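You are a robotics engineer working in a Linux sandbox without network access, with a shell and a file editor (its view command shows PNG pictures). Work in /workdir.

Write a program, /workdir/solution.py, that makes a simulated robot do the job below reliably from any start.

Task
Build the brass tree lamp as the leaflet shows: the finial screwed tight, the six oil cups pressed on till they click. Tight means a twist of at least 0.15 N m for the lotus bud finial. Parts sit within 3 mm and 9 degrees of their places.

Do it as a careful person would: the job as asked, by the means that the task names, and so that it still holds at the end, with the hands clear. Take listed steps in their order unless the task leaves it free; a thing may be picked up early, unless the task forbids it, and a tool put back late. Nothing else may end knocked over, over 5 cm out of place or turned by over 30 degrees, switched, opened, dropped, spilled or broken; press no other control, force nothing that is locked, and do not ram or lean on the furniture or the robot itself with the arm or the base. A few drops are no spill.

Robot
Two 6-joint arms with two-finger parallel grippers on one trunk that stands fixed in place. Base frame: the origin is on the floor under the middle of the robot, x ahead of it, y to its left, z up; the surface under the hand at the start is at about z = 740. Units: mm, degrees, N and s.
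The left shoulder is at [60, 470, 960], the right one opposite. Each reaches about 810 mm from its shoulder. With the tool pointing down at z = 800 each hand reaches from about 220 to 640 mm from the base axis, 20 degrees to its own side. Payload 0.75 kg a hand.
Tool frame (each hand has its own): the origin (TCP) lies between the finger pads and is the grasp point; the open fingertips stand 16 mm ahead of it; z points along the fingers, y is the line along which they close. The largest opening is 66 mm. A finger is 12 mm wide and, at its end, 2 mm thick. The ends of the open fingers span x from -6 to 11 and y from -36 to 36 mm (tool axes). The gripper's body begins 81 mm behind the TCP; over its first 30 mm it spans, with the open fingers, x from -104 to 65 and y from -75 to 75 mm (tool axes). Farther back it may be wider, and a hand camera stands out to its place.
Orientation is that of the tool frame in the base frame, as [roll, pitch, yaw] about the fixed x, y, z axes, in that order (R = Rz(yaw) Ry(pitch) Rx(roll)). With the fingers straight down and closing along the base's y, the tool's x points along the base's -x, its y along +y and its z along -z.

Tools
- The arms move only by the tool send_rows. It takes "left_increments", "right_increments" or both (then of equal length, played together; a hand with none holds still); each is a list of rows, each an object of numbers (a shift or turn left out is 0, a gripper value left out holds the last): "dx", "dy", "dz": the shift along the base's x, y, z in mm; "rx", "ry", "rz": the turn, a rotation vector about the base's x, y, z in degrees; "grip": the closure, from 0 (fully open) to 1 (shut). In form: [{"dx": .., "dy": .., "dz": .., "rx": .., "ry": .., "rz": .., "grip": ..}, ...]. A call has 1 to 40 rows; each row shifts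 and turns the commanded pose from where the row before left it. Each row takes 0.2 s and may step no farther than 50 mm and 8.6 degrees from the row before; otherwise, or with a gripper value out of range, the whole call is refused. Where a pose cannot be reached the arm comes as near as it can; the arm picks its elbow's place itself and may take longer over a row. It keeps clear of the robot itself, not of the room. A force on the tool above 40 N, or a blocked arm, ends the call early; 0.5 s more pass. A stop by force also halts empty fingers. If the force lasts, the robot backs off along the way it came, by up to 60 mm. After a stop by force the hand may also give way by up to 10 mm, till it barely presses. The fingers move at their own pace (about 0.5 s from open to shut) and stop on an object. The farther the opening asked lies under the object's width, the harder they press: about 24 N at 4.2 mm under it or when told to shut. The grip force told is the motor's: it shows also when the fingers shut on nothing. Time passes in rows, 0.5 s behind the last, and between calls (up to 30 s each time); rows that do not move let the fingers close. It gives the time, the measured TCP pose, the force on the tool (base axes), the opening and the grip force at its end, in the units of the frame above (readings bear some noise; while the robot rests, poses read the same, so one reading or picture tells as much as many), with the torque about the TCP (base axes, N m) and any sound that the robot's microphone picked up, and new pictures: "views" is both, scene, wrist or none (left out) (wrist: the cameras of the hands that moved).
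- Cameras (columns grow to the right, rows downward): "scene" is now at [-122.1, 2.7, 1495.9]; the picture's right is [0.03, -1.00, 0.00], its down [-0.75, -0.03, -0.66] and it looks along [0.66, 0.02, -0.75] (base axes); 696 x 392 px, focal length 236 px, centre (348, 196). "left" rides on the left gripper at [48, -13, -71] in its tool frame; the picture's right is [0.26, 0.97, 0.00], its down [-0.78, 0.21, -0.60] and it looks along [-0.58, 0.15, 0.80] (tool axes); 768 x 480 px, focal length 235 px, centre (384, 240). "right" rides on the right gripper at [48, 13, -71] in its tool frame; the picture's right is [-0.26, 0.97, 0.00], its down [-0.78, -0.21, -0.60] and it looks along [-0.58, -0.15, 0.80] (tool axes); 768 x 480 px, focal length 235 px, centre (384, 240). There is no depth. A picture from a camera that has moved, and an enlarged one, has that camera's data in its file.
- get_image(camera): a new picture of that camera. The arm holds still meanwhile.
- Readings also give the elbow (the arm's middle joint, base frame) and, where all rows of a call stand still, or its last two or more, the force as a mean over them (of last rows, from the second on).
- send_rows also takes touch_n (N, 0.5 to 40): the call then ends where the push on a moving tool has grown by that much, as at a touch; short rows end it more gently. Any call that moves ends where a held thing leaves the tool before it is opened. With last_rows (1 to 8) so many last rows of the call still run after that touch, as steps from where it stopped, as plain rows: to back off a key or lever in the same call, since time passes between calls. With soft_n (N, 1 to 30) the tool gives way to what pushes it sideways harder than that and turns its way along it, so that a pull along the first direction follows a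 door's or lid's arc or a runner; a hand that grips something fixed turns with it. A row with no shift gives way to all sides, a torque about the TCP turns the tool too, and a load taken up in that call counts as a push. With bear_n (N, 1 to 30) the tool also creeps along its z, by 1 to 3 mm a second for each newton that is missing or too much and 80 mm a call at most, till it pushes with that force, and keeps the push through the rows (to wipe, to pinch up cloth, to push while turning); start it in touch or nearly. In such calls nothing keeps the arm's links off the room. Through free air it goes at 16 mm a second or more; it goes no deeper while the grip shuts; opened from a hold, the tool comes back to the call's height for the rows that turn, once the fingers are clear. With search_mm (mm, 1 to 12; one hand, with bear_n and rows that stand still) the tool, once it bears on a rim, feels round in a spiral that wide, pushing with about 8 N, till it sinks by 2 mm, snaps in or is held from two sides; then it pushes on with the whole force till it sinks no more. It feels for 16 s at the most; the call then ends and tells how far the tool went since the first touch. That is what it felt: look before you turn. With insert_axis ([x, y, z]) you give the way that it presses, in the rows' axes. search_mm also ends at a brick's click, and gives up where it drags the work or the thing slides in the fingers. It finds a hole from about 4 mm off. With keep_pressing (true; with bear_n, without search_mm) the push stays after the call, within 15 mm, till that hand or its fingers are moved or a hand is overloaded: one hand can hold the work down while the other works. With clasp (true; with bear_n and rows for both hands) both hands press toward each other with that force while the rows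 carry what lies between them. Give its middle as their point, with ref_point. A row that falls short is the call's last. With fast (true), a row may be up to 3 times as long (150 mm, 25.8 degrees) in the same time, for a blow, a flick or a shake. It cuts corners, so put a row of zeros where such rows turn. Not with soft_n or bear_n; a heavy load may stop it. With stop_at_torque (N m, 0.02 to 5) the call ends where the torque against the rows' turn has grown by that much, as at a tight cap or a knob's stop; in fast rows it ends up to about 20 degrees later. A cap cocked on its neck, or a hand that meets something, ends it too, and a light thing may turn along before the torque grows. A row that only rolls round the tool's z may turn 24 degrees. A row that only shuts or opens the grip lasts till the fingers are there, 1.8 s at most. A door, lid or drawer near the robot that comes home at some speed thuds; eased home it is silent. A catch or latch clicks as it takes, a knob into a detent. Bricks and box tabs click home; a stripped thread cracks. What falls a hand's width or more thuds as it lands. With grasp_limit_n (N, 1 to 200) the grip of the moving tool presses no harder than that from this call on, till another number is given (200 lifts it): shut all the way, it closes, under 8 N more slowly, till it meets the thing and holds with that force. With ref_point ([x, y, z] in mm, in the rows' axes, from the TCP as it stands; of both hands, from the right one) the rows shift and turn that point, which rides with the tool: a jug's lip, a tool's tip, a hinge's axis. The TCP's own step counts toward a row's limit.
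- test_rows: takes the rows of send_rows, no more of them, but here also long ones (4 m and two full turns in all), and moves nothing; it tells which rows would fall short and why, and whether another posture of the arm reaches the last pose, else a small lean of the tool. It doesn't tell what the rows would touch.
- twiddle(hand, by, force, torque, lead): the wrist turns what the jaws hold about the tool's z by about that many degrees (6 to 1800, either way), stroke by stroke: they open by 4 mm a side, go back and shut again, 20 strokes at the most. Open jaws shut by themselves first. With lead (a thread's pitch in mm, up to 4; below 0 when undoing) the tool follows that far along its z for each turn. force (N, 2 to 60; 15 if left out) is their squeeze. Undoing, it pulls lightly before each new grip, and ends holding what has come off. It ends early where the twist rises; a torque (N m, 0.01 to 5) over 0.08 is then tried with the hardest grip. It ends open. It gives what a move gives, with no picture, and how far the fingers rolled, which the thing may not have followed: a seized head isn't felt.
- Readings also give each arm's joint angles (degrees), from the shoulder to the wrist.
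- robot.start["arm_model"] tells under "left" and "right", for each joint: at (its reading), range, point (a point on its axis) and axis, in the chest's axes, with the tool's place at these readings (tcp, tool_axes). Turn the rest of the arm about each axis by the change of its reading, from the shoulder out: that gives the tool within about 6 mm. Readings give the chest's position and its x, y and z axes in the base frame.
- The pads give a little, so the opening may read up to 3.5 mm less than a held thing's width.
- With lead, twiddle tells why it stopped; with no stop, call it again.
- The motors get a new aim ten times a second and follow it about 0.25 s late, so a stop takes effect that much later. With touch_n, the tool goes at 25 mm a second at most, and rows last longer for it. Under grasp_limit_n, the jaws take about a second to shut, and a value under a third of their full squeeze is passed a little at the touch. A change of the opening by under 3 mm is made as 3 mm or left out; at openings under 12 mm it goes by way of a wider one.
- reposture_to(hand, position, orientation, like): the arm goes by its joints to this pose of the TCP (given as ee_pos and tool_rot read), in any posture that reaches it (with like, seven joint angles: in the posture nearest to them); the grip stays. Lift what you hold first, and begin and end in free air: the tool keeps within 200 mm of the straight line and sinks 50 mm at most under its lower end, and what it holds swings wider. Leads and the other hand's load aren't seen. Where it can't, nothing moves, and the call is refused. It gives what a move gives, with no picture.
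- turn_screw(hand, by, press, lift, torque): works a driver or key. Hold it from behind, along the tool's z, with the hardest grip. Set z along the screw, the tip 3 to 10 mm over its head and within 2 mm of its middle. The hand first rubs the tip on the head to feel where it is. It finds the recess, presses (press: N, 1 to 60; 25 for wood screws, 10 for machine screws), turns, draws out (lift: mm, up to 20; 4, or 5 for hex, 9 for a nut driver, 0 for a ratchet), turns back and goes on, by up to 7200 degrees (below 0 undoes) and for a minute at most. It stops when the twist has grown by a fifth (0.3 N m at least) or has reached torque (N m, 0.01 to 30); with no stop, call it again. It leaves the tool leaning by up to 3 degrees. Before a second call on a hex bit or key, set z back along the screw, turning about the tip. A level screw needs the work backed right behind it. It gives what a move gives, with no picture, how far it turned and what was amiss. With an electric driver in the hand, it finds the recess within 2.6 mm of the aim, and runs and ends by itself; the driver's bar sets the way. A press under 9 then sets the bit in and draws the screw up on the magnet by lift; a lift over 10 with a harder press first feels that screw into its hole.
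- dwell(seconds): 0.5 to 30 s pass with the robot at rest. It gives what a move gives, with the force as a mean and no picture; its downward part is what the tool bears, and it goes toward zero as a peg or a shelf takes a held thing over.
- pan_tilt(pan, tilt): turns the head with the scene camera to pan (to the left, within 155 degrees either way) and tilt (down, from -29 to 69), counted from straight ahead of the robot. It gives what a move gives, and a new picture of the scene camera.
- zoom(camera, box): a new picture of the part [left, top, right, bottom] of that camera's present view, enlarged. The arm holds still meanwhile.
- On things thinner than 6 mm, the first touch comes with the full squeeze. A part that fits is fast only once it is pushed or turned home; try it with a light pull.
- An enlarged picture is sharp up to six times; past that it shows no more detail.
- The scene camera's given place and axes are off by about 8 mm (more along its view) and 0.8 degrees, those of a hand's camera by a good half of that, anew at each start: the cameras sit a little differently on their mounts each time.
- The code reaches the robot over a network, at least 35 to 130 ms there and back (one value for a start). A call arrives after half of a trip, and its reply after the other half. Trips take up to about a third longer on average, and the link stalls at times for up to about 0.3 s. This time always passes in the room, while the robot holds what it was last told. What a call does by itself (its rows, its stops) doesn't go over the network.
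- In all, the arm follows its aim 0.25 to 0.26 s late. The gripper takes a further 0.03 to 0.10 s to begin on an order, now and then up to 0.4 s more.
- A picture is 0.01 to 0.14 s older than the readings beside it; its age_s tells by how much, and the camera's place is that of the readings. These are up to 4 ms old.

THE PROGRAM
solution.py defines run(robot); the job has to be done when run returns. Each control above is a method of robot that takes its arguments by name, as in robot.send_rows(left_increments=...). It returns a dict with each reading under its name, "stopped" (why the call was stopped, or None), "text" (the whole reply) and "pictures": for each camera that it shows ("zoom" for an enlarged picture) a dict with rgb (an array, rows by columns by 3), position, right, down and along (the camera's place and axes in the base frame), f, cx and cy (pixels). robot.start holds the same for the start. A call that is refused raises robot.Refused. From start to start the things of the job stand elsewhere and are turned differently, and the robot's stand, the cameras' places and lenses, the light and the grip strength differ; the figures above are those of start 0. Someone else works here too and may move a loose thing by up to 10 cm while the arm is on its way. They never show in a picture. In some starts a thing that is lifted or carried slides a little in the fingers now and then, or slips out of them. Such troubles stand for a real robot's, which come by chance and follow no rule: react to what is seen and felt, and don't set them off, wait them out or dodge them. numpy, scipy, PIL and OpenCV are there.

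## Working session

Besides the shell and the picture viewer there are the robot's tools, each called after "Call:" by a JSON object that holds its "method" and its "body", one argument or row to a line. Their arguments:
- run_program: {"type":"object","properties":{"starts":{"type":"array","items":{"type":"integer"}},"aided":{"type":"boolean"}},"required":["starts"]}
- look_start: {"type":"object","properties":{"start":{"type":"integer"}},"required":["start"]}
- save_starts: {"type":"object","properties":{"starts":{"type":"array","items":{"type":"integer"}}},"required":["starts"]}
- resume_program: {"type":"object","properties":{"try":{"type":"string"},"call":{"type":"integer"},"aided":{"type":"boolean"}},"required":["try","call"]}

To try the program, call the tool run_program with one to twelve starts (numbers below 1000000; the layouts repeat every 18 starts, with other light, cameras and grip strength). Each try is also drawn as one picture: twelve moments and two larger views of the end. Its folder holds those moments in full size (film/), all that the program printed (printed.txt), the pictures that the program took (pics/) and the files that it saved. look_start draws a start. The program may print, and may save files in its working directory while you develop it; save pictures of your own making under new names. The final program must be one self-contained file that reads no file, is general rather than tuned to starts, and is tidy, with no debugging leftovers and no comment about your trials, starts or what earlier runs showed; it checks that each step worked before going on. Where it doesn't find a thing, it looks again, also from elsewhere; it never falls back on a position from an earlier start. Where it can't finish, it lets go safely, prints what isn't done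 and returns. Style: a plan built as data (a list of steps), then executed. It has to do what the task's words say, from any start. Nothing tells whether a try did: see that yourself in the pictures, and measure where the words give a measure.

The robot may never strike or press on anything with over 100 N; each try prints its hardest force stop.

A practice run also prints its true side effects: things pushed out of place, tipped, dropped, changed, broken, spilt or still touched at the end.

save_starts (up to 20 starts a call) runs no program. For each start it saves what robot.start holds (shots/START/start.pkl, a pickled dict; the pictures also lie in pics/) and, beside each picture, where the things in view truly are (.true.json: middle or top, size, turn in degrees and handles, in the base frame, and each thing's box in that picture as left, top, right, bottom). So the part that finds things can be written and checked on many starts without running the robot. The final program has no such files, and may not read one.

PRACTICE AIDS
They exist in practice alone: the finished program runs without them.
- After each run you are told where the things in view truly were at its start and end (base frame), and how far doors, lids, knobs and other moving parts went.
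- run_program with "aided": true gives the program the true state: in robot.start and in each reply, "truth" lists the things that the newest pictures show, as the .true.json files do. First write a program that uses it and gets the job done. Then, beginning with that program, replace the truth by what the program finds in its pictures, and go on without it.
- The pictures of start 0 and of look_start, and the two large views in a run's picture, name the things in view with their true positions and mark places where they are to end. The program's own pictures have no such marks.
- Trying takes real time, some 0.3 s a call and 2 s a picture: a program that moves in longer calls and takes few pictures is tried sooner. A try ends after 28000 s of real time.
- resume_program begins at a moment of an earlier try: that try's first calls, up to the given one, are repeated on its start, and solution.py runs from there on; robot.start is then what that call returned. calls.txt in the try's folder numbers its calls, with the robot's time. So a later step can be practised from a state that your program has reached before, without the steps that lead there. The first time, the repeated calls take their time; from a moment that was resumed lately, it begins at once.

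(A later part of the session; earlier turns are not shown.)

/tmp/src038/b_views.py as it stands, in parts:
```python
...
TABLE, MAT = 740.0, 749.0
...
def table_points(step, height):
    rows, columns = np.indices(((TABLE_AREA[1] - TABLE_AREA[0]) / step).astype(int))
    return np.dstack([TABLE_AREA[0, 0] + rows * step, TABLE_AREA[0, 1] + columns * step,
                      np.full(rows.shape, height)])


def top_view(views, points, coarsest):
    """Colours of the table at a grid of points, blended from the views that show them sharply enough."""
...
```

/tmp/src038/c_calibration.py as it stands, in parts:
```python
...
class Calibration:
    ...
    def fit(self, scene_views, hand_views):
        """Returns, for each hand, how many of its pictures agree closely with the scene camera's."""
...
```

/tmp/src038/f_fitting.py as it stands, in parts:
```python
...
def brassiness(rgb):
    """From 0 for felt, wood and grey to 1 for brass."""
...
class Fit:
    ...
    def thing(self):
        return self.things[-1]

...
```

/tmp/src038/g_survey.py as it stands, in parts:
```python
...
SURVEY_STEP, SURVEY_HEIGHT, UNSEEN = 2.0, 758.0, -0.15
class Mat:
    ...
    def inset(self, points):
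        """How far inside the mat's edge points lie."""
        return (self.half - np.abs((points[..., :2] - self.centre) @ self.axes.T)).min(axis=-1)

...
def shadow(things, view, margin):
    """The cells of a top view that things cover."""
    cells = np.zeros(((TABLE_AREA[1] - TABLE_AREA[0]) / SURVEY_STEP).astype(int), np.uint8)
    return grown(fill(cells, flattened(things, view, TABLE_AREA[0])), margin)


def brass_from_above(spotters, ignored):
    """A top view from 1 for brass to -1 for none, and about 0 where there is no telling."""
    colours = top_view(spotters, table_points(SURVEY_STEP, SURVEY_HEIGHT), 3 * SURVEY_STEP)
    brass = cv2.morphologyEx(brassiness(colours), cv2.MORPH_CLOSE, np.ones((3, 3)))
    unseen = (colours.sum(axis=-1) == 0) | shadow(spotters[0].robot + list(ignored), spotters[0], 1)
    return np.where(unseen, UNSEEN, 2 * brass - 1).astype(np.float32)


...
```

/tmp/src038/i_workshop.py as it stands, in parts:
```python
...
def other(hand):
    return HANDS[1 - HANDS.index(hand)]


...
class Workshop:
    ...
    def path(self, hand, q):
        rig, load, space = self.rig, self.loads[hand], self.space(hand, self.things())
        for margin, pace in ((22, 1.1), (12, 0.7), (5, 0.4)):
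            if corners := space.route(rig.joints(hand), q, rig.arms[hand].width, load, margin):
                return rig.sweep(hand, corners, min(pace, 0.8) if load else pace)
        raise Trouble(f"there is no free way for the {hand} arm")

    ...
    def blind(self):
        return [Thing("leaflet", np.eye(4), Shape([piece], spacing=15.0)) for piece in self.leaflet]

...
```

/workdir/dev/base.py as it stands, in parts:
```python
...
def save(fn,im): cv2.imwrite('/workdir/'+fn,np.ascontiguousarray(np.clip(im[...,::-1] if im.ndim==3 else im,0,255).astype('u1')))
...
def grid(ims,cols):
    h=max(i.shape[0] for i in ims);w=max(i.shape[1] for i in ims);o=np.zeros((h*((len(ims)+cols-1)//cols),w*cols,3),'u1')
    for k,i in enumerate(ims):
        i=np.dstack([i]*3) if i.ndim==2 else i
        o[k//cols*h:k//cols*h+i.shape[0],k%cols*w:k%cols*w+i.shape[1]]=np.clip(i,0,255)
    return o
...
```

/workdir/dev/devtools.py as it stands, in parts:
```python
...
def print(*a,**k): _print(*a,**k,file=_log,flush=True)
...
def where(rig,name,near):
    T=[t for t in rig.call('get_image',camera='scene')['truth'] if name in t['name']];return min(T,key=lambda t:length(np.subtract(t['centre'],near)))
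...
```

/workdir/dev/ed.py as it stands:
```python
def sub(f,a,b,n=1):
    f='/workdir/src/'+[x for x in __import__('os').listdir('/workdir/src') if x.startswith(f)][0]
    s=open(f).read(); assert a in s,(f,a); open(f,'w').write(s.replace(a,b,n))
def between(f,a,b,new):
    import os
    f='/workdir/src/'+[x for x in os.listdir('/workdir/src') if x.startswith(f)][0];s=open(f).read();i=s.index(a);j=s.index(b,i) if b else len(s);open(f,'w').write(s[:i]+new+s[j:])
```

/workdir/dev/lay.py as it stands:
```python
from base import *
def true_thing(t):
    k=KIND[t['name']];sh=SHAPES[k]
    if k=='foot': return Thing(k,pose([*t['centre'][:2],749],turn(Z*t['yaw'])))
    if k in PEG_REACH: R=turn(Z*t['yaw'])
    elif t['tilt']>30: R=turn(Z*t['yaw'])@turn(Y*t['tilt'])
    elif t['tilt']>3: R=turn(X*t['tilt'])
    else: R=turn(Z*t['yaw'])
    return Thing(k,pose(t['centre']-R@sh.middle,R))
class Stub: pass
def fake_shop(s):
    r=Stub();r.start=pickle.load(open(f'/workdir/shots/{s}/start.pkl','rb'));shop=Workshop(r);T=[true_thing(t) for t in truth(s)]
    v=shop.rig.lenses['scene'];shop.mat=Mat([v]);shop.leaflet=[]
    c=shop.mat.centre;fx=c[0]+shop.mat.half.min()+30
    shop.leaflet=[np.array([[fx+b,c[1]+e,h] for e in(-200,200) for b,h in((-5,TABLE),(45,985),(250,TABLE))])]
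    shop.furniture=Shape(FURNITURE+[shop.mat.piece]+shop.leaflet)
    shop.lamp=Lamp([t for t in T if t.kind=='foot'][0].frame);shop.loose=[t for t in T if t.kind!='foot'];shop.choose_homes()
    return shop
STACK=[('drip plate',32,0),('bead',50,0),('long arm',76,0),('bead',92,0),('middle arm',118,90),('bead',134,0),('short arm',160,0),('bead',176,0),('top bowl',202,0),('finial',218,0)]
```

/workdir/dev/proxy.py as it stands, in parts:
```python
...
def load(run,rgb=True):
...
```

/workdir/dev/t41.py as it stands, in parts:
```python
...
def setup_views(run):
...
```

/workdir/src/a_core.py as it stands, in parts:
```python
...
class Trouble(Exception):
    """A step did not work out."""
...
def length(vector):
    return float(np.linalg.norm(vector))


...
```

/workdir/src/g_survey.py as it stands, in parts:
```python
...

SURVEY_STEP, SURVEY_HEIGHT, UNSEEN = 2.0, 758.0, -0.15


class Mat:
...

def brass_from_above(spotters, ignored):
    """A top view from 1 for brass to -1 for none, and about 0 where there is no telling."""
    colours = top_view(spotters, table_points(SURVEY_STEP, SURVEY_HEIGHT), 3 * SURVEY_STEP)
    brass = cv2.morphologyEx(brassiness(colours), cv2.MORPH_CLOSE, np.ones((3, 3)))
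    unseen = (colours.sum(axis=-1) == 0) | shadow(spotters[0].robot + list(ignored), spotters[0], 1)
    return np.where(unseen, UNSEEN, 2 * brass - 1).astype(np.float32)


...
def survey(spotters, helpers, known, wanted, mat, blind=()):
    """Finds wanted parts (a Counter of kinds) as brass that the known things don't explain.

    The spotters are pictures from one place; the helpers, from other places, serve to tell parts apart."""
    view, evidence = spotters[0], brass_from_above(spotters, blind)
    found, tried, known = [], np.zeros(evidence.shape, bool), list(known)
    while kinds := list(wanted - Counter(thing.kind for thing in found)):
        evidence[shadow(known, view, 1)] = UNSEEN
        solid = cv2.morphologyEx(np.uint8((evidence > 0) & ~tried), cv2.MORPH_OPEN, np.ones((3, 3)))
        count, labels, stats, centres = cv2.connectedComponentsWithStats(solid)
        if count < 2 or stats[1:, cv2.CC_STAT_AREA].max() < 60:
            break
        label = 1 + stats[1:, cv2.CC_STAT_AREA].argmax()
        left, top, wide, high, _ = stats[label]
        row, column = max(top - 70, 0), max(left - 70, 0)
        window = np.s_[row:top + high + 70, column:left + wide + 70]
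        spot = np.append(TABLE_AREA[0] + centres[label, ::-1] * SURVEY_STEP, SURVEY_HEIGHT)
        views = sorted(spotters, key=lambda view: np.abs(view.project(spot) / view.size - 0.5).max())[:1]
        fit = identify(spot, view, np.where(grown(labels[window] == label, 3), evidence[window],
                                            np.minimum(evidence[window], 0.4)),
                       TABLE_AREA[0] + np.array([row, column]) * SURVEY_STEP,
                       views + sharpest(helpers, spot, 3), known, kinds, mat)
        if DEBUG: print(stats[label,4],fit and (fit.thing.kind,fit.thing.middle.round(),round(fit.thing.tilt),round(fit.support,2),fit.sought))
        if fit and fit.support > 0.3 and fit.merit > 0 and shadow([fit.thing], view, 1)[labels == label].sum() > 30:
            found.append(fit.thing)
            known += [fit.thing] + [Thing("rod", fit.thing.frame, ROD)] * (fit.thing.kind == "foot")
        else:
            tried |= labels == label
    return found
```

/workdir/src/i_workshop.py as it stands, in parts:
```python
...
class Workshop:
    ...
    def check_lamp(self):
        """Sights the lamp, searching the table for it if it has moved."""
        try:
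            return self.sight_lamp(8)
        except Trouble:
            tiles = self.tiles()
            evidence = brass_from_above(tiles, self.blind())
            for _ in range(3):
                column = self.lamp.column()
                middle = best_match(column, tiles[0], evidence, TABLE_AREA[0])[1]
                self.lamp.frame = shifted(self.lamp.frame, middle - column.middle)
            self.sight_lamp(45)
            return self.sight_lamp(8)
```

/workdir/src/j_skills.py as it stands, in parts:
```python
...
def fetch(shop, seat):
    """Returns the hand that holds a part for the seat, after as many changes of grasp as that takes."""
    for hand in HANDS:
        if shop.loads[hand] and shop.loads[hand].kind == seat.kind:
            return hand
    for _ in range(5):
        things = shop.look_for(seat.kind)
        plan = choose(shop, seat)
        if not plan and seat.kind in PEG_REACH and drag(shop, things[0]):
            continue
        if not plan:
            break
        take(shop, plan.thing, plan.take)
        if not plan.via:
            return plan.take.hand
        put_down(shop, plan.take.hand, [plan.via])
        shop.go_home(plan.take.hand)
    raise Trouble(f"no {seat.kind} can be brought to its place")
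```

View /workdir/m.png

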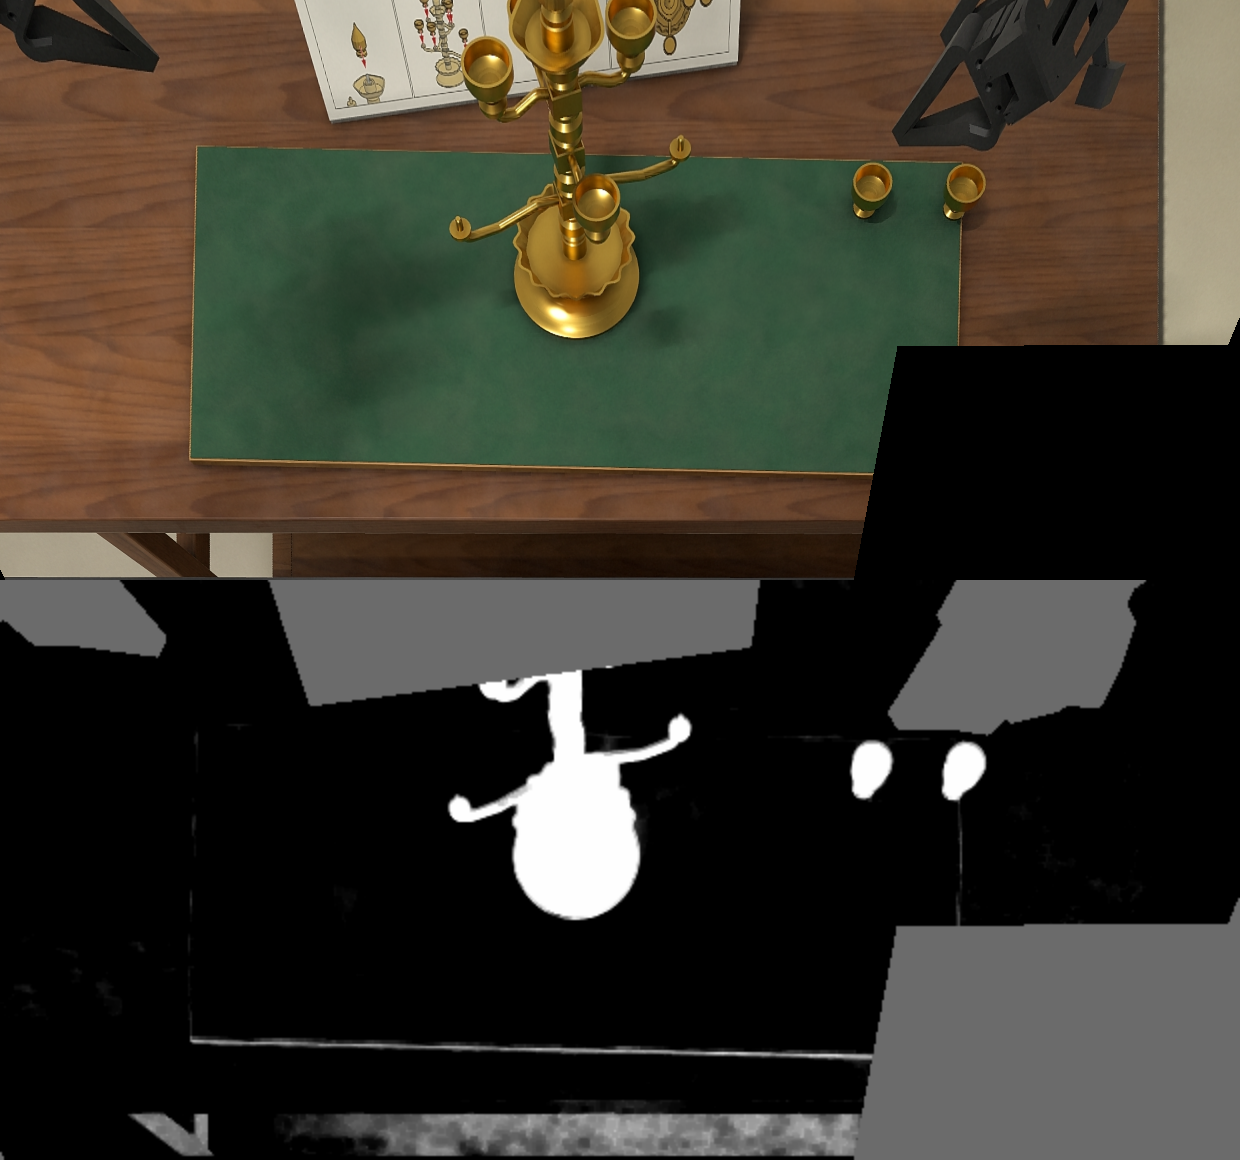

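```bash
cd /workdir/dev; export OMP_NUM_THREADS=1; cat > t69.py <<'E'
from t41 import *
ims=[]
for d in sorted(glob.glob('/workdir/runs/03[678]_*'),key=lambda d:int(d.split('start')[1])%18):
    run=os.path.basename(d);s=int(run.split('start')[1])
    shop,tiles,views=setup_views(run);m=shop.mat
    P=table_points(2.0,TABLE);c=top_view(tiles,P,8);b=brassiness(c)
    front=m.piece[:,0].reshape(4,2)[:,0];ys=m.piece[::2,1];o=np.argsort(front)[:2]
    off=(m.inset(P)<-55)&(P[...,0]<m.centre[0]-100)&(c.sum(-1)>0)
    g=c[...,1][off&(b>0.5)]
    ev=brass_from_above(tiles,shop.blind());cc=top_view(tiles,table_points(2.0,SURVEY_HEIGHT),6);inn=cv2.erode(np.uint8((ev>0.5)&(m.inset(P)>0)),np.ones((3,3)))>0
    print(s,s%18,front[o].round(),'false',len(g),np.percentile(g,[10,50,90]).round() if len(g) else '','brass g',np.percentile(cc[...,1][inn],[1,5,50]).round(),'mat',np.median(c[m.inset(P)>0],0).round(),flush=True)
    if len(ims)<=s%18: ims.append(np.clip(c[:70][::-1,::-1]*1.3,0,255))
save('m.png',grid(ims,2))
E
python3 t69.py
```

```text
36 0 [258. 291.] false 0  brass g [ 14.  41. 101.] mat [47. 70. 49.]
54 0 [257. 291.] false 0  brass g [ 15.  43. 106.] mat [49. 76. 53.]
55 1 [328. 345.] false 2758 [17. 23. 56.] brass g [ 21.  50. 110.] mat [56. 83. 59.]
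37 1 [329. 344.] false 3212 [16. 23. 55.] brass g [ 25.  55. 113.] mat [58. 87. 61.]
38 2 [289. 289.] false 0  brass g [17. 43. 94.] mat [46. 69. 48.]
20 2 [289. 289.] false 0  brass g [ 18.  44. 101.] mat [49. 74. 52.]
39 3 [257. 278.] false 0  brass g [ 21.  49. 110.] mat [52. 78. 55.]
40 4 [283. 283.] false 0  brass g [ 22.  47. 105.] mat [51. 76. 53.]
41 5 [341. 341.] false 5149 [16. 23. 39.] brass g [ 22.  52. 111.] mat [57. 84. 58.]
23 5 [341. 341.] false 4659 [16. 22. 39.] brass g [ 18.  48. 104.] mat [52. 78. 55.]
906 6 [278. 293.] false 0  brass g [ 20.  49. 105.] mat [52. 79. 56.]
25 7 [287. 289.] false 0  brass g [ 19.  47. 106.] mat [51. 76. 53.]
44 8 [282. 286.] false 0  brass g [ 20.  48. 104.] mat [49. 75. 51.]
26 8 [282. 286.] false 0  brass g [ 22.  52. 111.] mat [55. 83. 58.]
27 9 [274. 290.] false 0  brass g [ 23.  49. 106.] mat [51. 78. 54.]
64 10 [341. 341.] false 4071 [15. 21. 40.] brass g [ 17.  48. 101.] mat [51. 77. 54.]
46 10 [343. 343.] false 4630 [16. 20. 41.] brass g [17. 47. 96.] mat [48. 72. 51.]
28 10 [343. 343.] false 2290 [13. 18. 49.] brass g [14. 40. 84.] mat [42. 63. 44.]
29 11 [293. 293.] false 0  brass g [19. 42. 97.] mat [46. 68. 48.]
30 12 [277. 294.] false 22 [ 52.  92. 122.] brass g [ 24.  49. 106.] mat [52. 78. 54.]
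49 13 [266. 274.] false 5 [ 96. 113. 116.] brass g [ 22.  51. 120.] mat [58. 88. 61.]
31 13 [266. 273.] false 6 [102. 110. 114.] brass g [ 19.  45. 110.] mat [52. 79. 55.]
32 14 [291. 291.] false 0  brass g [17. 39. 91.] mat [45. 68. 47.]
33 15 [335. 339.] false 4004 [17. 24. 47.] brass g [ 21.  54. 114.] mat [58. 88. 62.]
34 16 [328. 333.] false 3470 [18. 25. 55.] brass g [ 27.  54. 120.] mat [60. 90. 63.]
35 17 [338. 346.] false 4395 [17. 22. 36.] brass g [ 20.  51. 107.] mat [53. 80. 56.]
71 17 [337. 345.] false 2961 [20. 26. 47.] brass g [ 23.  58. 117.] mat [60. 91. 64.]
53 17 [339. 346.] false 3694 [16. 21. 32.] brass g [ 20.  50. 103.] mat [51. 76. 53.]
```

View /workdir/m.png

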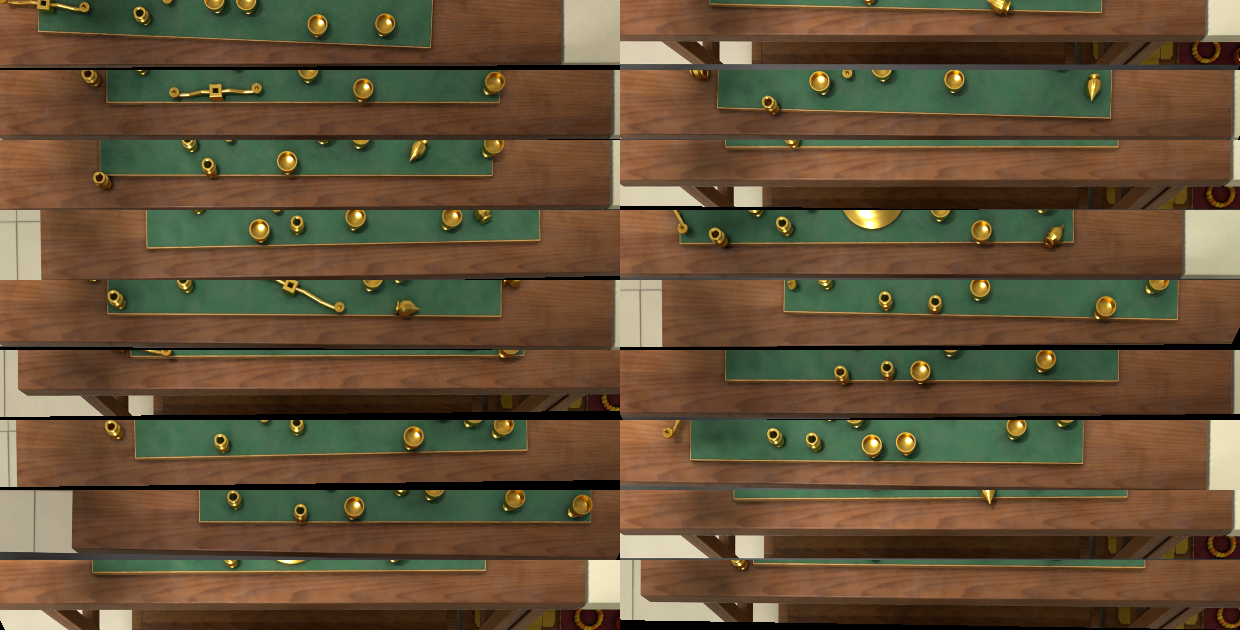

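```bash
cd /workdir/dev; export OMP_NUM_THREADS=1; python3 - <<'E'
from ed import *
sub('g','''def brass_from_above(spotters, ignored):
    """A top view from 1 for brass to -1 for none, and about 0 where there is no telling."""
    colours = top_view(spotters, table_points(SURVEY_STEP, SURVEY_HEIGHT), 3 * SURVEY_STEP)
    brass = cv2.morphologyEx(brassiness(colours), cv2.MORPH_CLOSE, np.ones((3, 3)))
    unseen = (colours.sum(axis=-1) == 0) | shadow(spotters[0].robot + list(ignored), spotters[0], 1)
    return np.where(unseen, UNSEEN, 2 * brass - 1).astype(np.float32)''','''def brass_from_above(spotters, mat, ignored):
    """A top view from 1 for brass to -1 for none, and about 0 where there is no telling."""
    points = table_points(SURVEY_STEP, SURVEY_HEIGHT)
    colours = top_view(spotters, points, 3 * SURVEY_STEP)
    brass = cv2.morphologyEx(brassiness(colours), cv2.MORPH_CLOSE, np.ones((3, 3)))
    unseen = (colours.sum(axis=-1) == 0) | shadow(spotters[0].robot + list(ignored), spotters[0], 1)
    off_table = points[..., 0] < mat.centre[0] - mat.half.min() - TABLE_RIM
    return np.where(unseen | off_table, UNSEEN, 2 * brass - 1).astype(np.float32)''')
sub('g','''SURVEY_STEP, SURVEY_HEIGHT, UNSEEN = 2.0, 758.0, -0.15
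''','''SURVEY_STEP, SURVEY_HEIGHT, UNSEEN = 2.0, 758.0, -0.15
TABLE_RIM = 66.0  # how much of the table lies before the mat
''')
sub('g','brass_from_above(spotters, blind)','brass_from_above(spotters, mat, blind)')
sub('i','brass_from_above(tiles, self.blind())','brass_from_above(tiles, self.mat, self.blind())')
sub('g','''    found, tried, known = [], np.zeros(evidence.shape, bool), list(known)
    while kinds := list(wanted - Counter(thing.kind for thing in found)):
''','''    found, tried, known, standards = [], np.zeros(evidence.shape, bool), list(known), [0.5, 0.3]
    while standards and (kinds := list(wanted - Counter(thing.kind for thing in found))):
''')
sub('g','''< 60:
            break
''','''< 60:
            tried[:], standards = False, standards[1:]
            continue
''')
sub('g','''fit and fit.support > 0.3 and fit.merit > 0 and shadow([fit.thing], view, 1)[labels == label].sum() > 30:''','''fit and fit.support > standards[0] and fit.merit > 0 \\
                and shadow([fit.thing], view, 1)[labels == label].sum() > 30:''')
sub('g','''known things don't explain.

''','''known things don't explain, clear ones first.

''')
sub('j','''    raise Trouble(f"no {seat.kind} can be brought to its place")''','''    shop.loose = [thing for thing in shop.loose if thing.kind != seat.kind]  # to be looked for anew
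    raise Trouble(f"no {seat.kind} can be brought to its place")''')
E
(python3 t41.py 038_start54 038_start55 038_start38 038_start39 038_start40 037_start41 038_start906 036_start25 038_start44 > /tmp/a1.txt 2>&1 &) ; python3 t41.py 036_start27 038_start64 036_start29 037_start30 038_start49 037_start32 037_start33 036_start34 038_start71; sleep 20; cat /tmp/a1.txt
```

```text
036_start27 6s 16 [0.7 1.1 0.6] [2.1 1.3 0.9] ['middle arm[410. 300. 757.]/0 as middle arm[407. 303. 756.]/26']
038_start64 7s 16 [ 2.1 -0.5  0.1] [1.3 1.1 0.8] []
036_start29 6s 16 [ 2.6 -0.5  0.2] [0.5 1.2 0.9] []
037_start30 6s 16 [0.2 5.1 0.2] [2.8 1.9 1.1] []
038_start49 6s 16 [-1.3 -5.4  0.3] [3.5 1.6 0.8] []
037_start32 6s 16 [ 1.1 -8.8  0.7] [4.5 2.2 1. ] []
037_start33 6s 16 [ 0.4 -2.6  0.5] [0.8 1.  0.7] []
036_start34 6s 16 [-7.   1.3 -0. ] [0.7 0.9 0.8] []
038_start71 7s 16 [ 1.7 -4.8  0.4] [3.2 1.6 0.7] []
Traceback (most recent call last):
  File "/workdir/dev/t41.py", line 1, in <module>
    from lay import *
  File "/workdir/dev/lay.py", line 1, in <module>
    from base import *
  File "/workdir/dev/base.py", line 7, in <module>
    if os.path.exists("/workdir/m.png") and "keep" not in sys.argv: os.remove("/workdir/m.png")
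                                                                    ~~~~~~~~~^^^^^^^^^^^^^^^^^^
FileNotFoundError: [Errno 2] No such file or directory: '/workdir/m.png'
```

```bash
cd /workdir; for s in 55 49 906 64 54 71; do echo == $s; ./tr 038_start$s 14 15 150 | grep -v "slide\|rod \[\|lamp \[" | awk '/note/ && /, 10, /{n++; next} {print}'; done
```

```text
== 55
STEP 14 screw the finial tight at (0, 0, 218) call 603 cpu 117
 tighten [((3.1738370250894454), 'left', 14, (4.607278117284583)), ((4.88199203906031), 'right', 8, (3.6358675964869427))] 6.0
 steady right [ 26.67 60.05 45.5 52.56 61.66 -86.85] 50.0 [570.68 -57.24 848.94] [ 0.12 0.18 -0.48] 24.0
 note (0, None, 0.0, 0.05, ([ 0.2, -0.9, -1. ]), None, None)
 note (0, None, 0.1, 0.05, ([ 0.4, 0.1, -1.2]), None, None)
 note (0, 200, 33.4, 0.24, ([-0.9, -1.8, 0.9]), None, None)
 note (0, 200, 33.1, 0.23, ([-1.2, -3.7, 2.6]), None, None)
 note (0, 200, 32.8, 0.35, ([-1.3, -3.4, 2.9]), None, None)
 note (0, 200, 33.1, 0.18, ([-1.6, -3.8, 2.5]), None, None)
 note (0, 200, 33.3, 0.23, ([-1.7, -4.3, 2.4]), None, None)
 note (0, 200, 32.5, 0.31, ([-1.9, -3.7, 3. ]), None, None)
 twists 0.05 [0.19 0.18 0.3 0.13 0.18 0.26]
 steadied [-2.2 2.98 -8.48] 24.0
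 arms [110.1, -161.0, 108.7] [159. 175. 177.] [209. 235. 240.] [-0.1 -0.3 -0.1 0.1 0. -2.4 -0.6 0. -0.1 -0. -0. -3.4 -0.4 0.5 -0.3 0. -0. -4. 0.2 -0.2
 placed finial 0.77 [315.] [-0.2 0.6 -1.9 -0.1 -0. -0. ]
== 49
STEP 14 screw the finial tight at (0, 0, 218) call 618 cpu 145
 tighten [((2.754553348940293), 'left', 14, (3.563024100213161)), ((4.394689473333177), 'right', 11, (3.6971950517339036))] 6.0
 steady right [ 39.83 42.92 72.06 36.75 47. -71.03] 35.0 [460.37 -22.28 848.52] [-0.82 -0.45 -1.99] 23.8
 note (0, None, 0.0, 0.05, ([ 0.5, 2.2, -3. ]), None, None)
 note (0, None, 0.0, 0.04, ([ 1. , 2.5, -2.1]), None, None)
 note (0, 200, 33.2, 0.2, ([-0.2, 0.2, -0.1]), None, None)
 note (0, 200, 33.0, 0.2, ([-0.1, 1.4, -0.1]), None, None)
 note (0, 200, 33.1, 0.23, ([-3.1, -4.2, 1.7]), None, None)
 note (0, 200, 33.2, 0.25, ([-3. , -4. , 2.3]), None, None)
 note (0, 200, 32.7, 0.2, ([-4.5, -8.3, 2.2]), None, None)
 note (0, 200, 33.2, 0.27, ([-3.3, -4.2, 1. ]), None, None)
 twists 0.04 [0.16 0.16 0.18 0.2 0.16 0.23]
 steadied [-0.05 1.41 12.61] 23.8
 arms [86.3, 175.4, 85.5] [140. 192. 174.] [181. 269. 238.] [-0.2 -0. -0.2 0.2 -0. -3.2 0. 0.3 0.2 -0. -0. -3.6 -0. -0.1 -0. 0. -0. -3.8 0. 0.3 0.4 -0
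 placed finial 0.78 [312.] [-0.2 0.3 -1. 0.1 -0.2 -1.1]
== 906
STEP 14 screw the finial tight at (0, 0, 218) call 754 cpu 129
 tighten [((3.991098827595741), 'left', 11, (3.6905656971153085)), ((2.7837543757405454), 'right', 14, (3.5738492701713853))] 6.0
 steady left [-37.06 43.23 71.37 -37.29 49.02 73.8 ] 35.000000000000014 [476.66 40.88 848.93] [ 0.11 -0.99 -0.09] 23.8
 note (0, None, 0.0, 0.07, ([-1. , 0.6, -2.1]), None, None)
 note (0, None, 0.0, 0.06, ([-0.5, 1.8, -1.4]), None, None)
 note (0, 200, 30.3, 0.26, ([-0.3, 0. , -1.2]), None, None)
 note (0, 200, 30.3, 0.26, ([-0.3, 0.3, -0.5]), None, None)
 note (0, 200, 29.4, 0.2, ([ 0.5, -0.2, -0.1]), None, None)
 note (0, 200, 30.1, 0.21, ([0.5, 0.1, 0.2]), None, None)
 note (0, 200, 30.3, 0.32, ([ 3.9, -1. , 0.8]), None, None)
 note (0, 200, 29.9, 0.2, ([ 0.7, -0.6, -0.1]), None, None)
 note (0, 200, 30.3, 0.28, ([-0.2, -0.4, 0.1]), None, None)
 twists 0.06 [0.2 0.2 0.14 0.14 0.26 0.14 0.22]
 steadied [ 0.15 -1.11 -7.13] 24.1
 arms [88.1, 178.9, 88.4] [154. 192. 186.] [191. 251. 237.] [-0.1 -0. -0.1 0.1 0. -1.9 0.1 -0.1 0.1 -0. -0.2 -2.2 -0.1 0.1 -0.2 0. -0. -2.7 0. -0.4 0.
 placed finial 0.8 [313.] [-0.1 -0.1 -0.6 0.1 -0.1 0.3]
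== 64
STEP 14 screw the finial tight at (0, 0, 218) call 597 cpu 118
 tighten [((4.0003310224523965), 'left', 11, (4.307943327689604)), ((3.0140756032534943), 'right', 14, (4.236237670480253))] 6.0
 steady left [-32.59 54.6 49.25 -35.24 64.65 77.6 ] 35.0 [524.85 49.2 849.44] [-1.35 0.31 0.66] 24.0
 note (0, None, 0.0, 0.06, ([0.7, 1. , 0. ]), None, None)
 note (0, None, 0.1, 0.05, ([-0.9, -0.2, -2.2]), None, None)
 note (0, 200, 26.9, 0.27, ([-1.9, 0.8, -0.5]), None, None)
 note (0, 200, 27.1, 0.24, ([-1.9, 1.1, -0.3]), None, None)
 note (0, 200, 26.9, 0.25, ([ 0. , 0.9, -0.9]), None, None)
 note (0, 200, 26.8, 0.26, ([-1.8, 1. , -0.4]), None, None)
 twists 0.06 [0.22 0.18 0.2 0.2 ]
 steadied [ 1.87 0.11 16.33] 24.0
 arms [61.1, 149.7, 60.8] [149. 176. 201.] [183. 239. 241.] [-0.4 0.5 0.2 -0.1 0.1 -1. -0. 0.2 -0.1 -0. 0. -1.1 -0.4 -0.2 -0. -0. 0. -1.3 0. 0.1 0.6 -
 placed finial 0.73 [309.] [-0.1 0.4 -0.8 -0. -0.2 -0.2]
== 54
STEP 14 screw the finial tight at (0, 0, 218) call 600 cpu 135
 tighten [((2.7708176554854758), 'left', 14, (3.54509232981607)), ((5.847090599878504), 'right', 8, (3.6055892042821123))] 6.0
 steady right [ 44.8 50.76 56.8 30.71 49.49 -58.09] 34.999999999999986 [459.91 36.49 849.23] [-0.15 0.86 3.09] 23.8
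 note (0, None, 0.0, 0.06, ([ 1.2, 2. , -1.3]), None, None)
 note (0, None, 0.0, 0.01, ([ 0.8, 1.1, -2.3]), None, None)
 note (0, 200, 32.8, 0.14, ([-0.7, -1.3, 1. ]), None, None)
 note (0, 200, 32.4, 0.28, ([-2.2, -1.2, 1.2]), None, None)
 note (0, 200, 32.9, 0.25, ([-6.4, -7.7, 0.2]), None, None)
 twists 0.03 [0.11 0.25 0.22]
 steadied [ 3.4 2.07 22.34] 23.8
 arms [177.4, -92.3, 177.1] [209. 195. 211.] [280. 235. 280.] [-0.2 0.2 0.2 0. -0. 1.9 0. 0. -0. 0.1 -0. 1.4 -0.2 0.1 0. -0. -0.2 1.7 0.3 0. 0.6 0. 0.
 placed finial 0.76 [312.] [-0.1 0.5 -0.7 -0. -0.3 0.5]
== 71
STEP 14 screw the finial tight at (0, 0, 218) call 633 cpu 123
 tighten [((5.054742477339805), 'left', 8, (3.6371651863944336)), ((3.2805396417280415), 'right', 14, (4.702641014586359))] 6.0
 steady left [ -59.5 36.84 92.1 105.4 32.12 -124.17] 65.0 [458.09 -4.08 891.12] [-0.2 -0.49 -0.45] 23.7
 note (0, None, 0.1, 0.07, ([-1.3, -0.5, -2.5]), None, None)
 note (0, None, 0.0, 0.07, ([ 0.3, -0.2, -1.8]), None, None)
 note (0, 200, 33.1, 0.3, ([-2.3, 3.7, -1.5]), None, None)
 note (0, 200, 33.2, 0.31, ([-1.9, 3.5, 0.5]), None, None)
 twists 0.07 [0.23 0.24]
 steadied [ 1.66 -0.28 -7.07] 23.7
 arms [62.6, 152.5, 63.1] [167. 205. 193.] [220. 270. 257.] [-0.2 0.4 -0.2 -0. 0. -2.5 -0.1 0.2 -0.8 0. 0.1 -2.5 -0. -0.3 -1. 0.1 -0. -2.7 0.4 -0.4 -0
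 placed finial 0.81 [317.] [-0. 0.3 -3.1 -0.3 -0.1 -0.2]
```

```bash
cd /workdir/dev; export OMP_NUM_THREADS=1; (python3 t41.py 038_start54 038_start55 038_start38 038_start39 038_start40 037_start41 038_start906 036_start25 038_start44 > /tmp/a1.txt 2>&1 &) ; sleep 3; cat > t70.py <<'E'
from base import *
run,h,n0,n1=sys.argv[1],sys.argv[2],int(sys.argv[3]),int(sys.argv[4])
L=[e for e in load(run,rgb=False) if 'r' in e and 'left_ee_pos' in e['r'] and n0<=e['n']<=n1];last=None
for e in L:
    r=e['r'];p=np.array(r[h+'_ee_pos'])
    if last is None or length(p-last)>1.5: print(e['n'],{k[:5]:(len(v) if isinstance(v,list) else v) for k,v in e['kw'].items()},p,r[h+'_force'],r[h+'_joint angles'],r[other(h)+'_ft_torque'][2],r['stopped']);last=p
E
python3 t70.py 038_start54 right 603 760; python3 t70.py 038_start55 right 606 770;python3 t70.py 038_start64 left 600 790
```

```text
603 {'right': 5} [462.7  14.9 864.3] [-3.9, -3.6, -0.4] [42.5, 46.2, 0.0, 63.5, 35.1, 48.3, -61.0] 0.02 None
604 {'right': 5} [462.5  34.6 853.5] [-4.6, -5.0, -0.2] [43.8, 50.9, 0.0, 56.5, 33.7, 50.5, -58.0] -0.02 None
605 {'right': 3} [462.5  32.7 849.1] [4.7, 3.1, -0.7] [43.8, 50.9, 0.0, 57.3, 33.6, 49.8, -58.0] 0.01 None
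606 {'right': 3} [463.5  33.4 853.2] [-0.4, -0.3, -1.0] [43.7, 50.8, 0.0, 56.7, 33.6, 50.3, -57.8] -0.01 None
607 {'right': 2} [464.3  33.5 855.7] [0.3, -0.3, -1.8] [43.7, 50.7, 0.0, 56.3, 33.4, 50.7, -57.8] -0.01 None
609 {'left_': 18} [465.2  33.8 858.9] [2.1, 1.7, -0.9] [43.6, 50.5, 0.0, 56.2, 33.4, 50.7, -57.6] 0.02 None
612 {'left_': 3} [466.   33.8 860.9] [2.1, 1.6, -1.4] [43.6, 50.4, 0.0, 56.1, 33.5, 50.7, -57.6] 0.01 None
614 {'left_': 16} [466.3  33.8 862.8] [1.1, 0.4, -1.2] [43.5, 50.2, 0.0, 56.1, 33.5, 50.7, -57.6] 0.06 None
617 {'left_': 3} [466.8  33.9 864.3] [1.7, 1.7, -0.9] [43.5, 50.1, 0.0, 56.1, 33.5, 50.7, -57.6] 0.04 None
620 {'left_': 2, 'grasp': 200} [467.   34.2 866.1] [1.6, 2.2, -0.9] [43.5, 49.9, 0.0, 56.1, 33.5, 50.7, -57.6] 0.03 None
624 {'left_': 16} [467.1  34.1 867.6] [1.1, 1.0, -0.9] [43.5, 49.7, 0.0, 56.2, 33.5, 50.7, -57.6] 0.09 None
629 {'left_': 15} [467.2  34.6 869.4] [0.8, 0.3, -1.1] [43.5, 49.6, 0.0, 56.2, 33.5, 50.7, -57.6] 0.08 None
635 {'left_': 2, 'grasp': 200} [467.2  34.7 870.9] [0.9, 0.8, 0.6] [43.5, 49.4, 0.0, 56.2, 33.5, 50.6, -57.6] 0.02 None
643 {'left_': 2, 'grasp': 10} [467.2  34.9 872.4] [-0.1, 0.4, 0.5] [43.5, 49.3, 0.0, 56.2, 33.5, 50.6, -57.6] -0.08 None
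654 {'left_': 16} [467.4  34.8 874. ] [-0.4, 0.0, -0.5] [43.5, 49.2, 0.0, 56.2, 33.6, 50.6, -57.6] 0.1 None
606 {'right': 5} [558.  -77.7 849.9] [-5.5, -3.1, -0.5] [25.5, 56.6, 0.0, 51.1, 51.1, 64.0, -91.0] 0.0 None
607 {'right': 5} [557.5 -55.7 843.6] [-5.8, -3.0, 1.0] [27.5, 59.9, 0.0, 45.9, 50.2, 63.6, -87.5] -0.02 None
611 {'left_': 9} [558.  -54.6 842.5] [-2.5, -1.7, 0.8] [27.6, 60.2, 0.0, 45.4, 50.2, 63.5, -87.4] 0.09 None
617 {'left_': 2, 'grasp': 10} [557.9 -53.9 841.1] [-1.1, -0.6, 0.1] [27.6, 60.4, 0.0, 45.3, 50.3, 63.5, -87.5] -0.04 None
622 {'left_': 2, 'grasp': 10} [557.5 -54.  839.6] [-1.3, -0.1, 0.1] [27.7, 60.6, 0.0, 45.2, 50.3, 63.5, -87.5] -0.07 None
631 {'left_': 3} [557.5 -53.8 838.1] [-0.2, -0.5, 0.5] [27.7, 60.7, 0.0, 45.2, 50.3, 63.5, -87.5] 0.03 None
644 {'left_': 20} [557.1 -53.9 836.6] [1.0, -0.5, 0.4] [27.7, 60.9, 0.0, 45.2, 50.3, 63.5, -87.5] 0.09 None
755 {'left_': 20} [556.2 -53.5 835.4] [-0.8, 0.4, 0.4] [27.7, 60.9, 0.0, 45.3, 50.3, 63.5, -87.6] 0.23 None
765 {'left_': 20} [555.4 -53.  834.1] [1.2, 1.7, -0.7] [27.9, 60.8, 0.0, 45.7, 50.3, 63.1, -87.6] 0.18 None
600 {'left_': 5} [523.8  67.1 856.5] [-4.3, 3.6, 1.0] [31.5, 51.8, 0.0, 52.8, 33.6, 65.2, -77.6] 0.0 None
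601 {'left_': 5} [523.1  46.6 844.3] [2.6, -1.1, 0.4] [33.4, 55.0, 0.0, 48.9, 33.3, 64.2, -75.4] 0.01 None
602 {'left_': 3} [520.5  46.4 844.5] [5.3, -4.2, -0.4] [33.5, 54.8, 0.0, 49.3, 33.6, 64.3, -75.6] 0.03 None
603 {'left_': 3} [520.1  47.3 847.1] [4.2, -3.7, -0.5] [33.5, 54.3, 0.0, 49.7, 33.4, 64.4, -75.6] 0.0 None
606 {'right': 10} [519.3  48.7 848.1] [4.2, -2.2, -1.1] [33.4, 54.1, 0.0, 49.8, 33.3, 64.8, -75.5] -0.04 None
609 {'right': 2, 'grasp': 10} [519.6  48.5 850. ] [3.0, -1.2, -0.2] [33.4, 54.0, 0.0, 49.9, 33.4, 64.7, -75.5] -0.04 None
611 {'right': 2, 'grasp': 200} [520.   48.5 851.5] [2.3, -1.6, -0.8] [33.3, 53.8, 0.0, 49.9, 33.4, 64.7, -75.5] 0.01 None
614 {'right': 2, 'grasp': 10} [520.5  48.4 853. ] [1.6, -1.3, -0.8] [33.3, 53.6, 0.0, 49.9, 33.4, 64.6, -75.5] -0.02 None
617 {'right': 15} [520.9  48.3 854.7] [1.4, -1.1, -1.9] [33.3, 53.5, 0.0, 49.9, 33.4, 64.6, -75.5] -0.05 None
622 {'right': 2, 'grasp': 200} [521.1  48.3 856.3] [1.3, -0.4, -0.1] [33.3, 53.3, 0.0, 49.9, 33.4, 64.6, -75.5] -0.05 None
626 {'right': 17} [521.4  48.  857.9] [0.6, -0.5, -0.3] [33.3, 53.2, 0.0, 49.9, 33.4, 64.6, -75.5] 0.07 None
635 {'right': 15} [521.7  48.  859.5] [1.3, 0.5, -0.6] [33.3, 53.0, 0.0, 49.9, 33.4, 64.6, -75.5] -0.04 None
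645 {'right': 15} [521.7  47.8 861. ] [0.0, -0.8, 0.2] [33.3, 52.9, 0.0, 49.9, 33.4, 64.6, -75.4] -0.04 None
687 {'right': 2, 'grasp': 10} [522.1  47.8 862.5] [0.1, -0.4, 0.4] [33.3, 52.8, 0.0, 49.9, 33.4, 64.6, -75.4] -0.04 None
779 {'left_': 6} [525.9  86.4 869.1] [5.3, -3.0, -0.8] [29.7, 48.6, 0.0, 56.5, 34.1, 65.6, -79.4] -0.06 None
780 {'left_': 14} [ 364.   203.3 1037.8] [3.0, -1.7, 0.8] [32.4, -8.9, 0.0, 111.0, 23.6, 50.8, -43.8] -0.03 None
```

```bash
cd /workdir; cat /tmp/a1.txt
```

```text
038_start54 6s 16 [0.9 0.2 0.2] [0.9 1.3 0.7] []
038_start55 6s 16 [9.3 0.2 0.2] [1.  0.8 0.7] []
038_start38 6s 16 [-1. -3.  0.] [0.8 0.8 0.5] []
```

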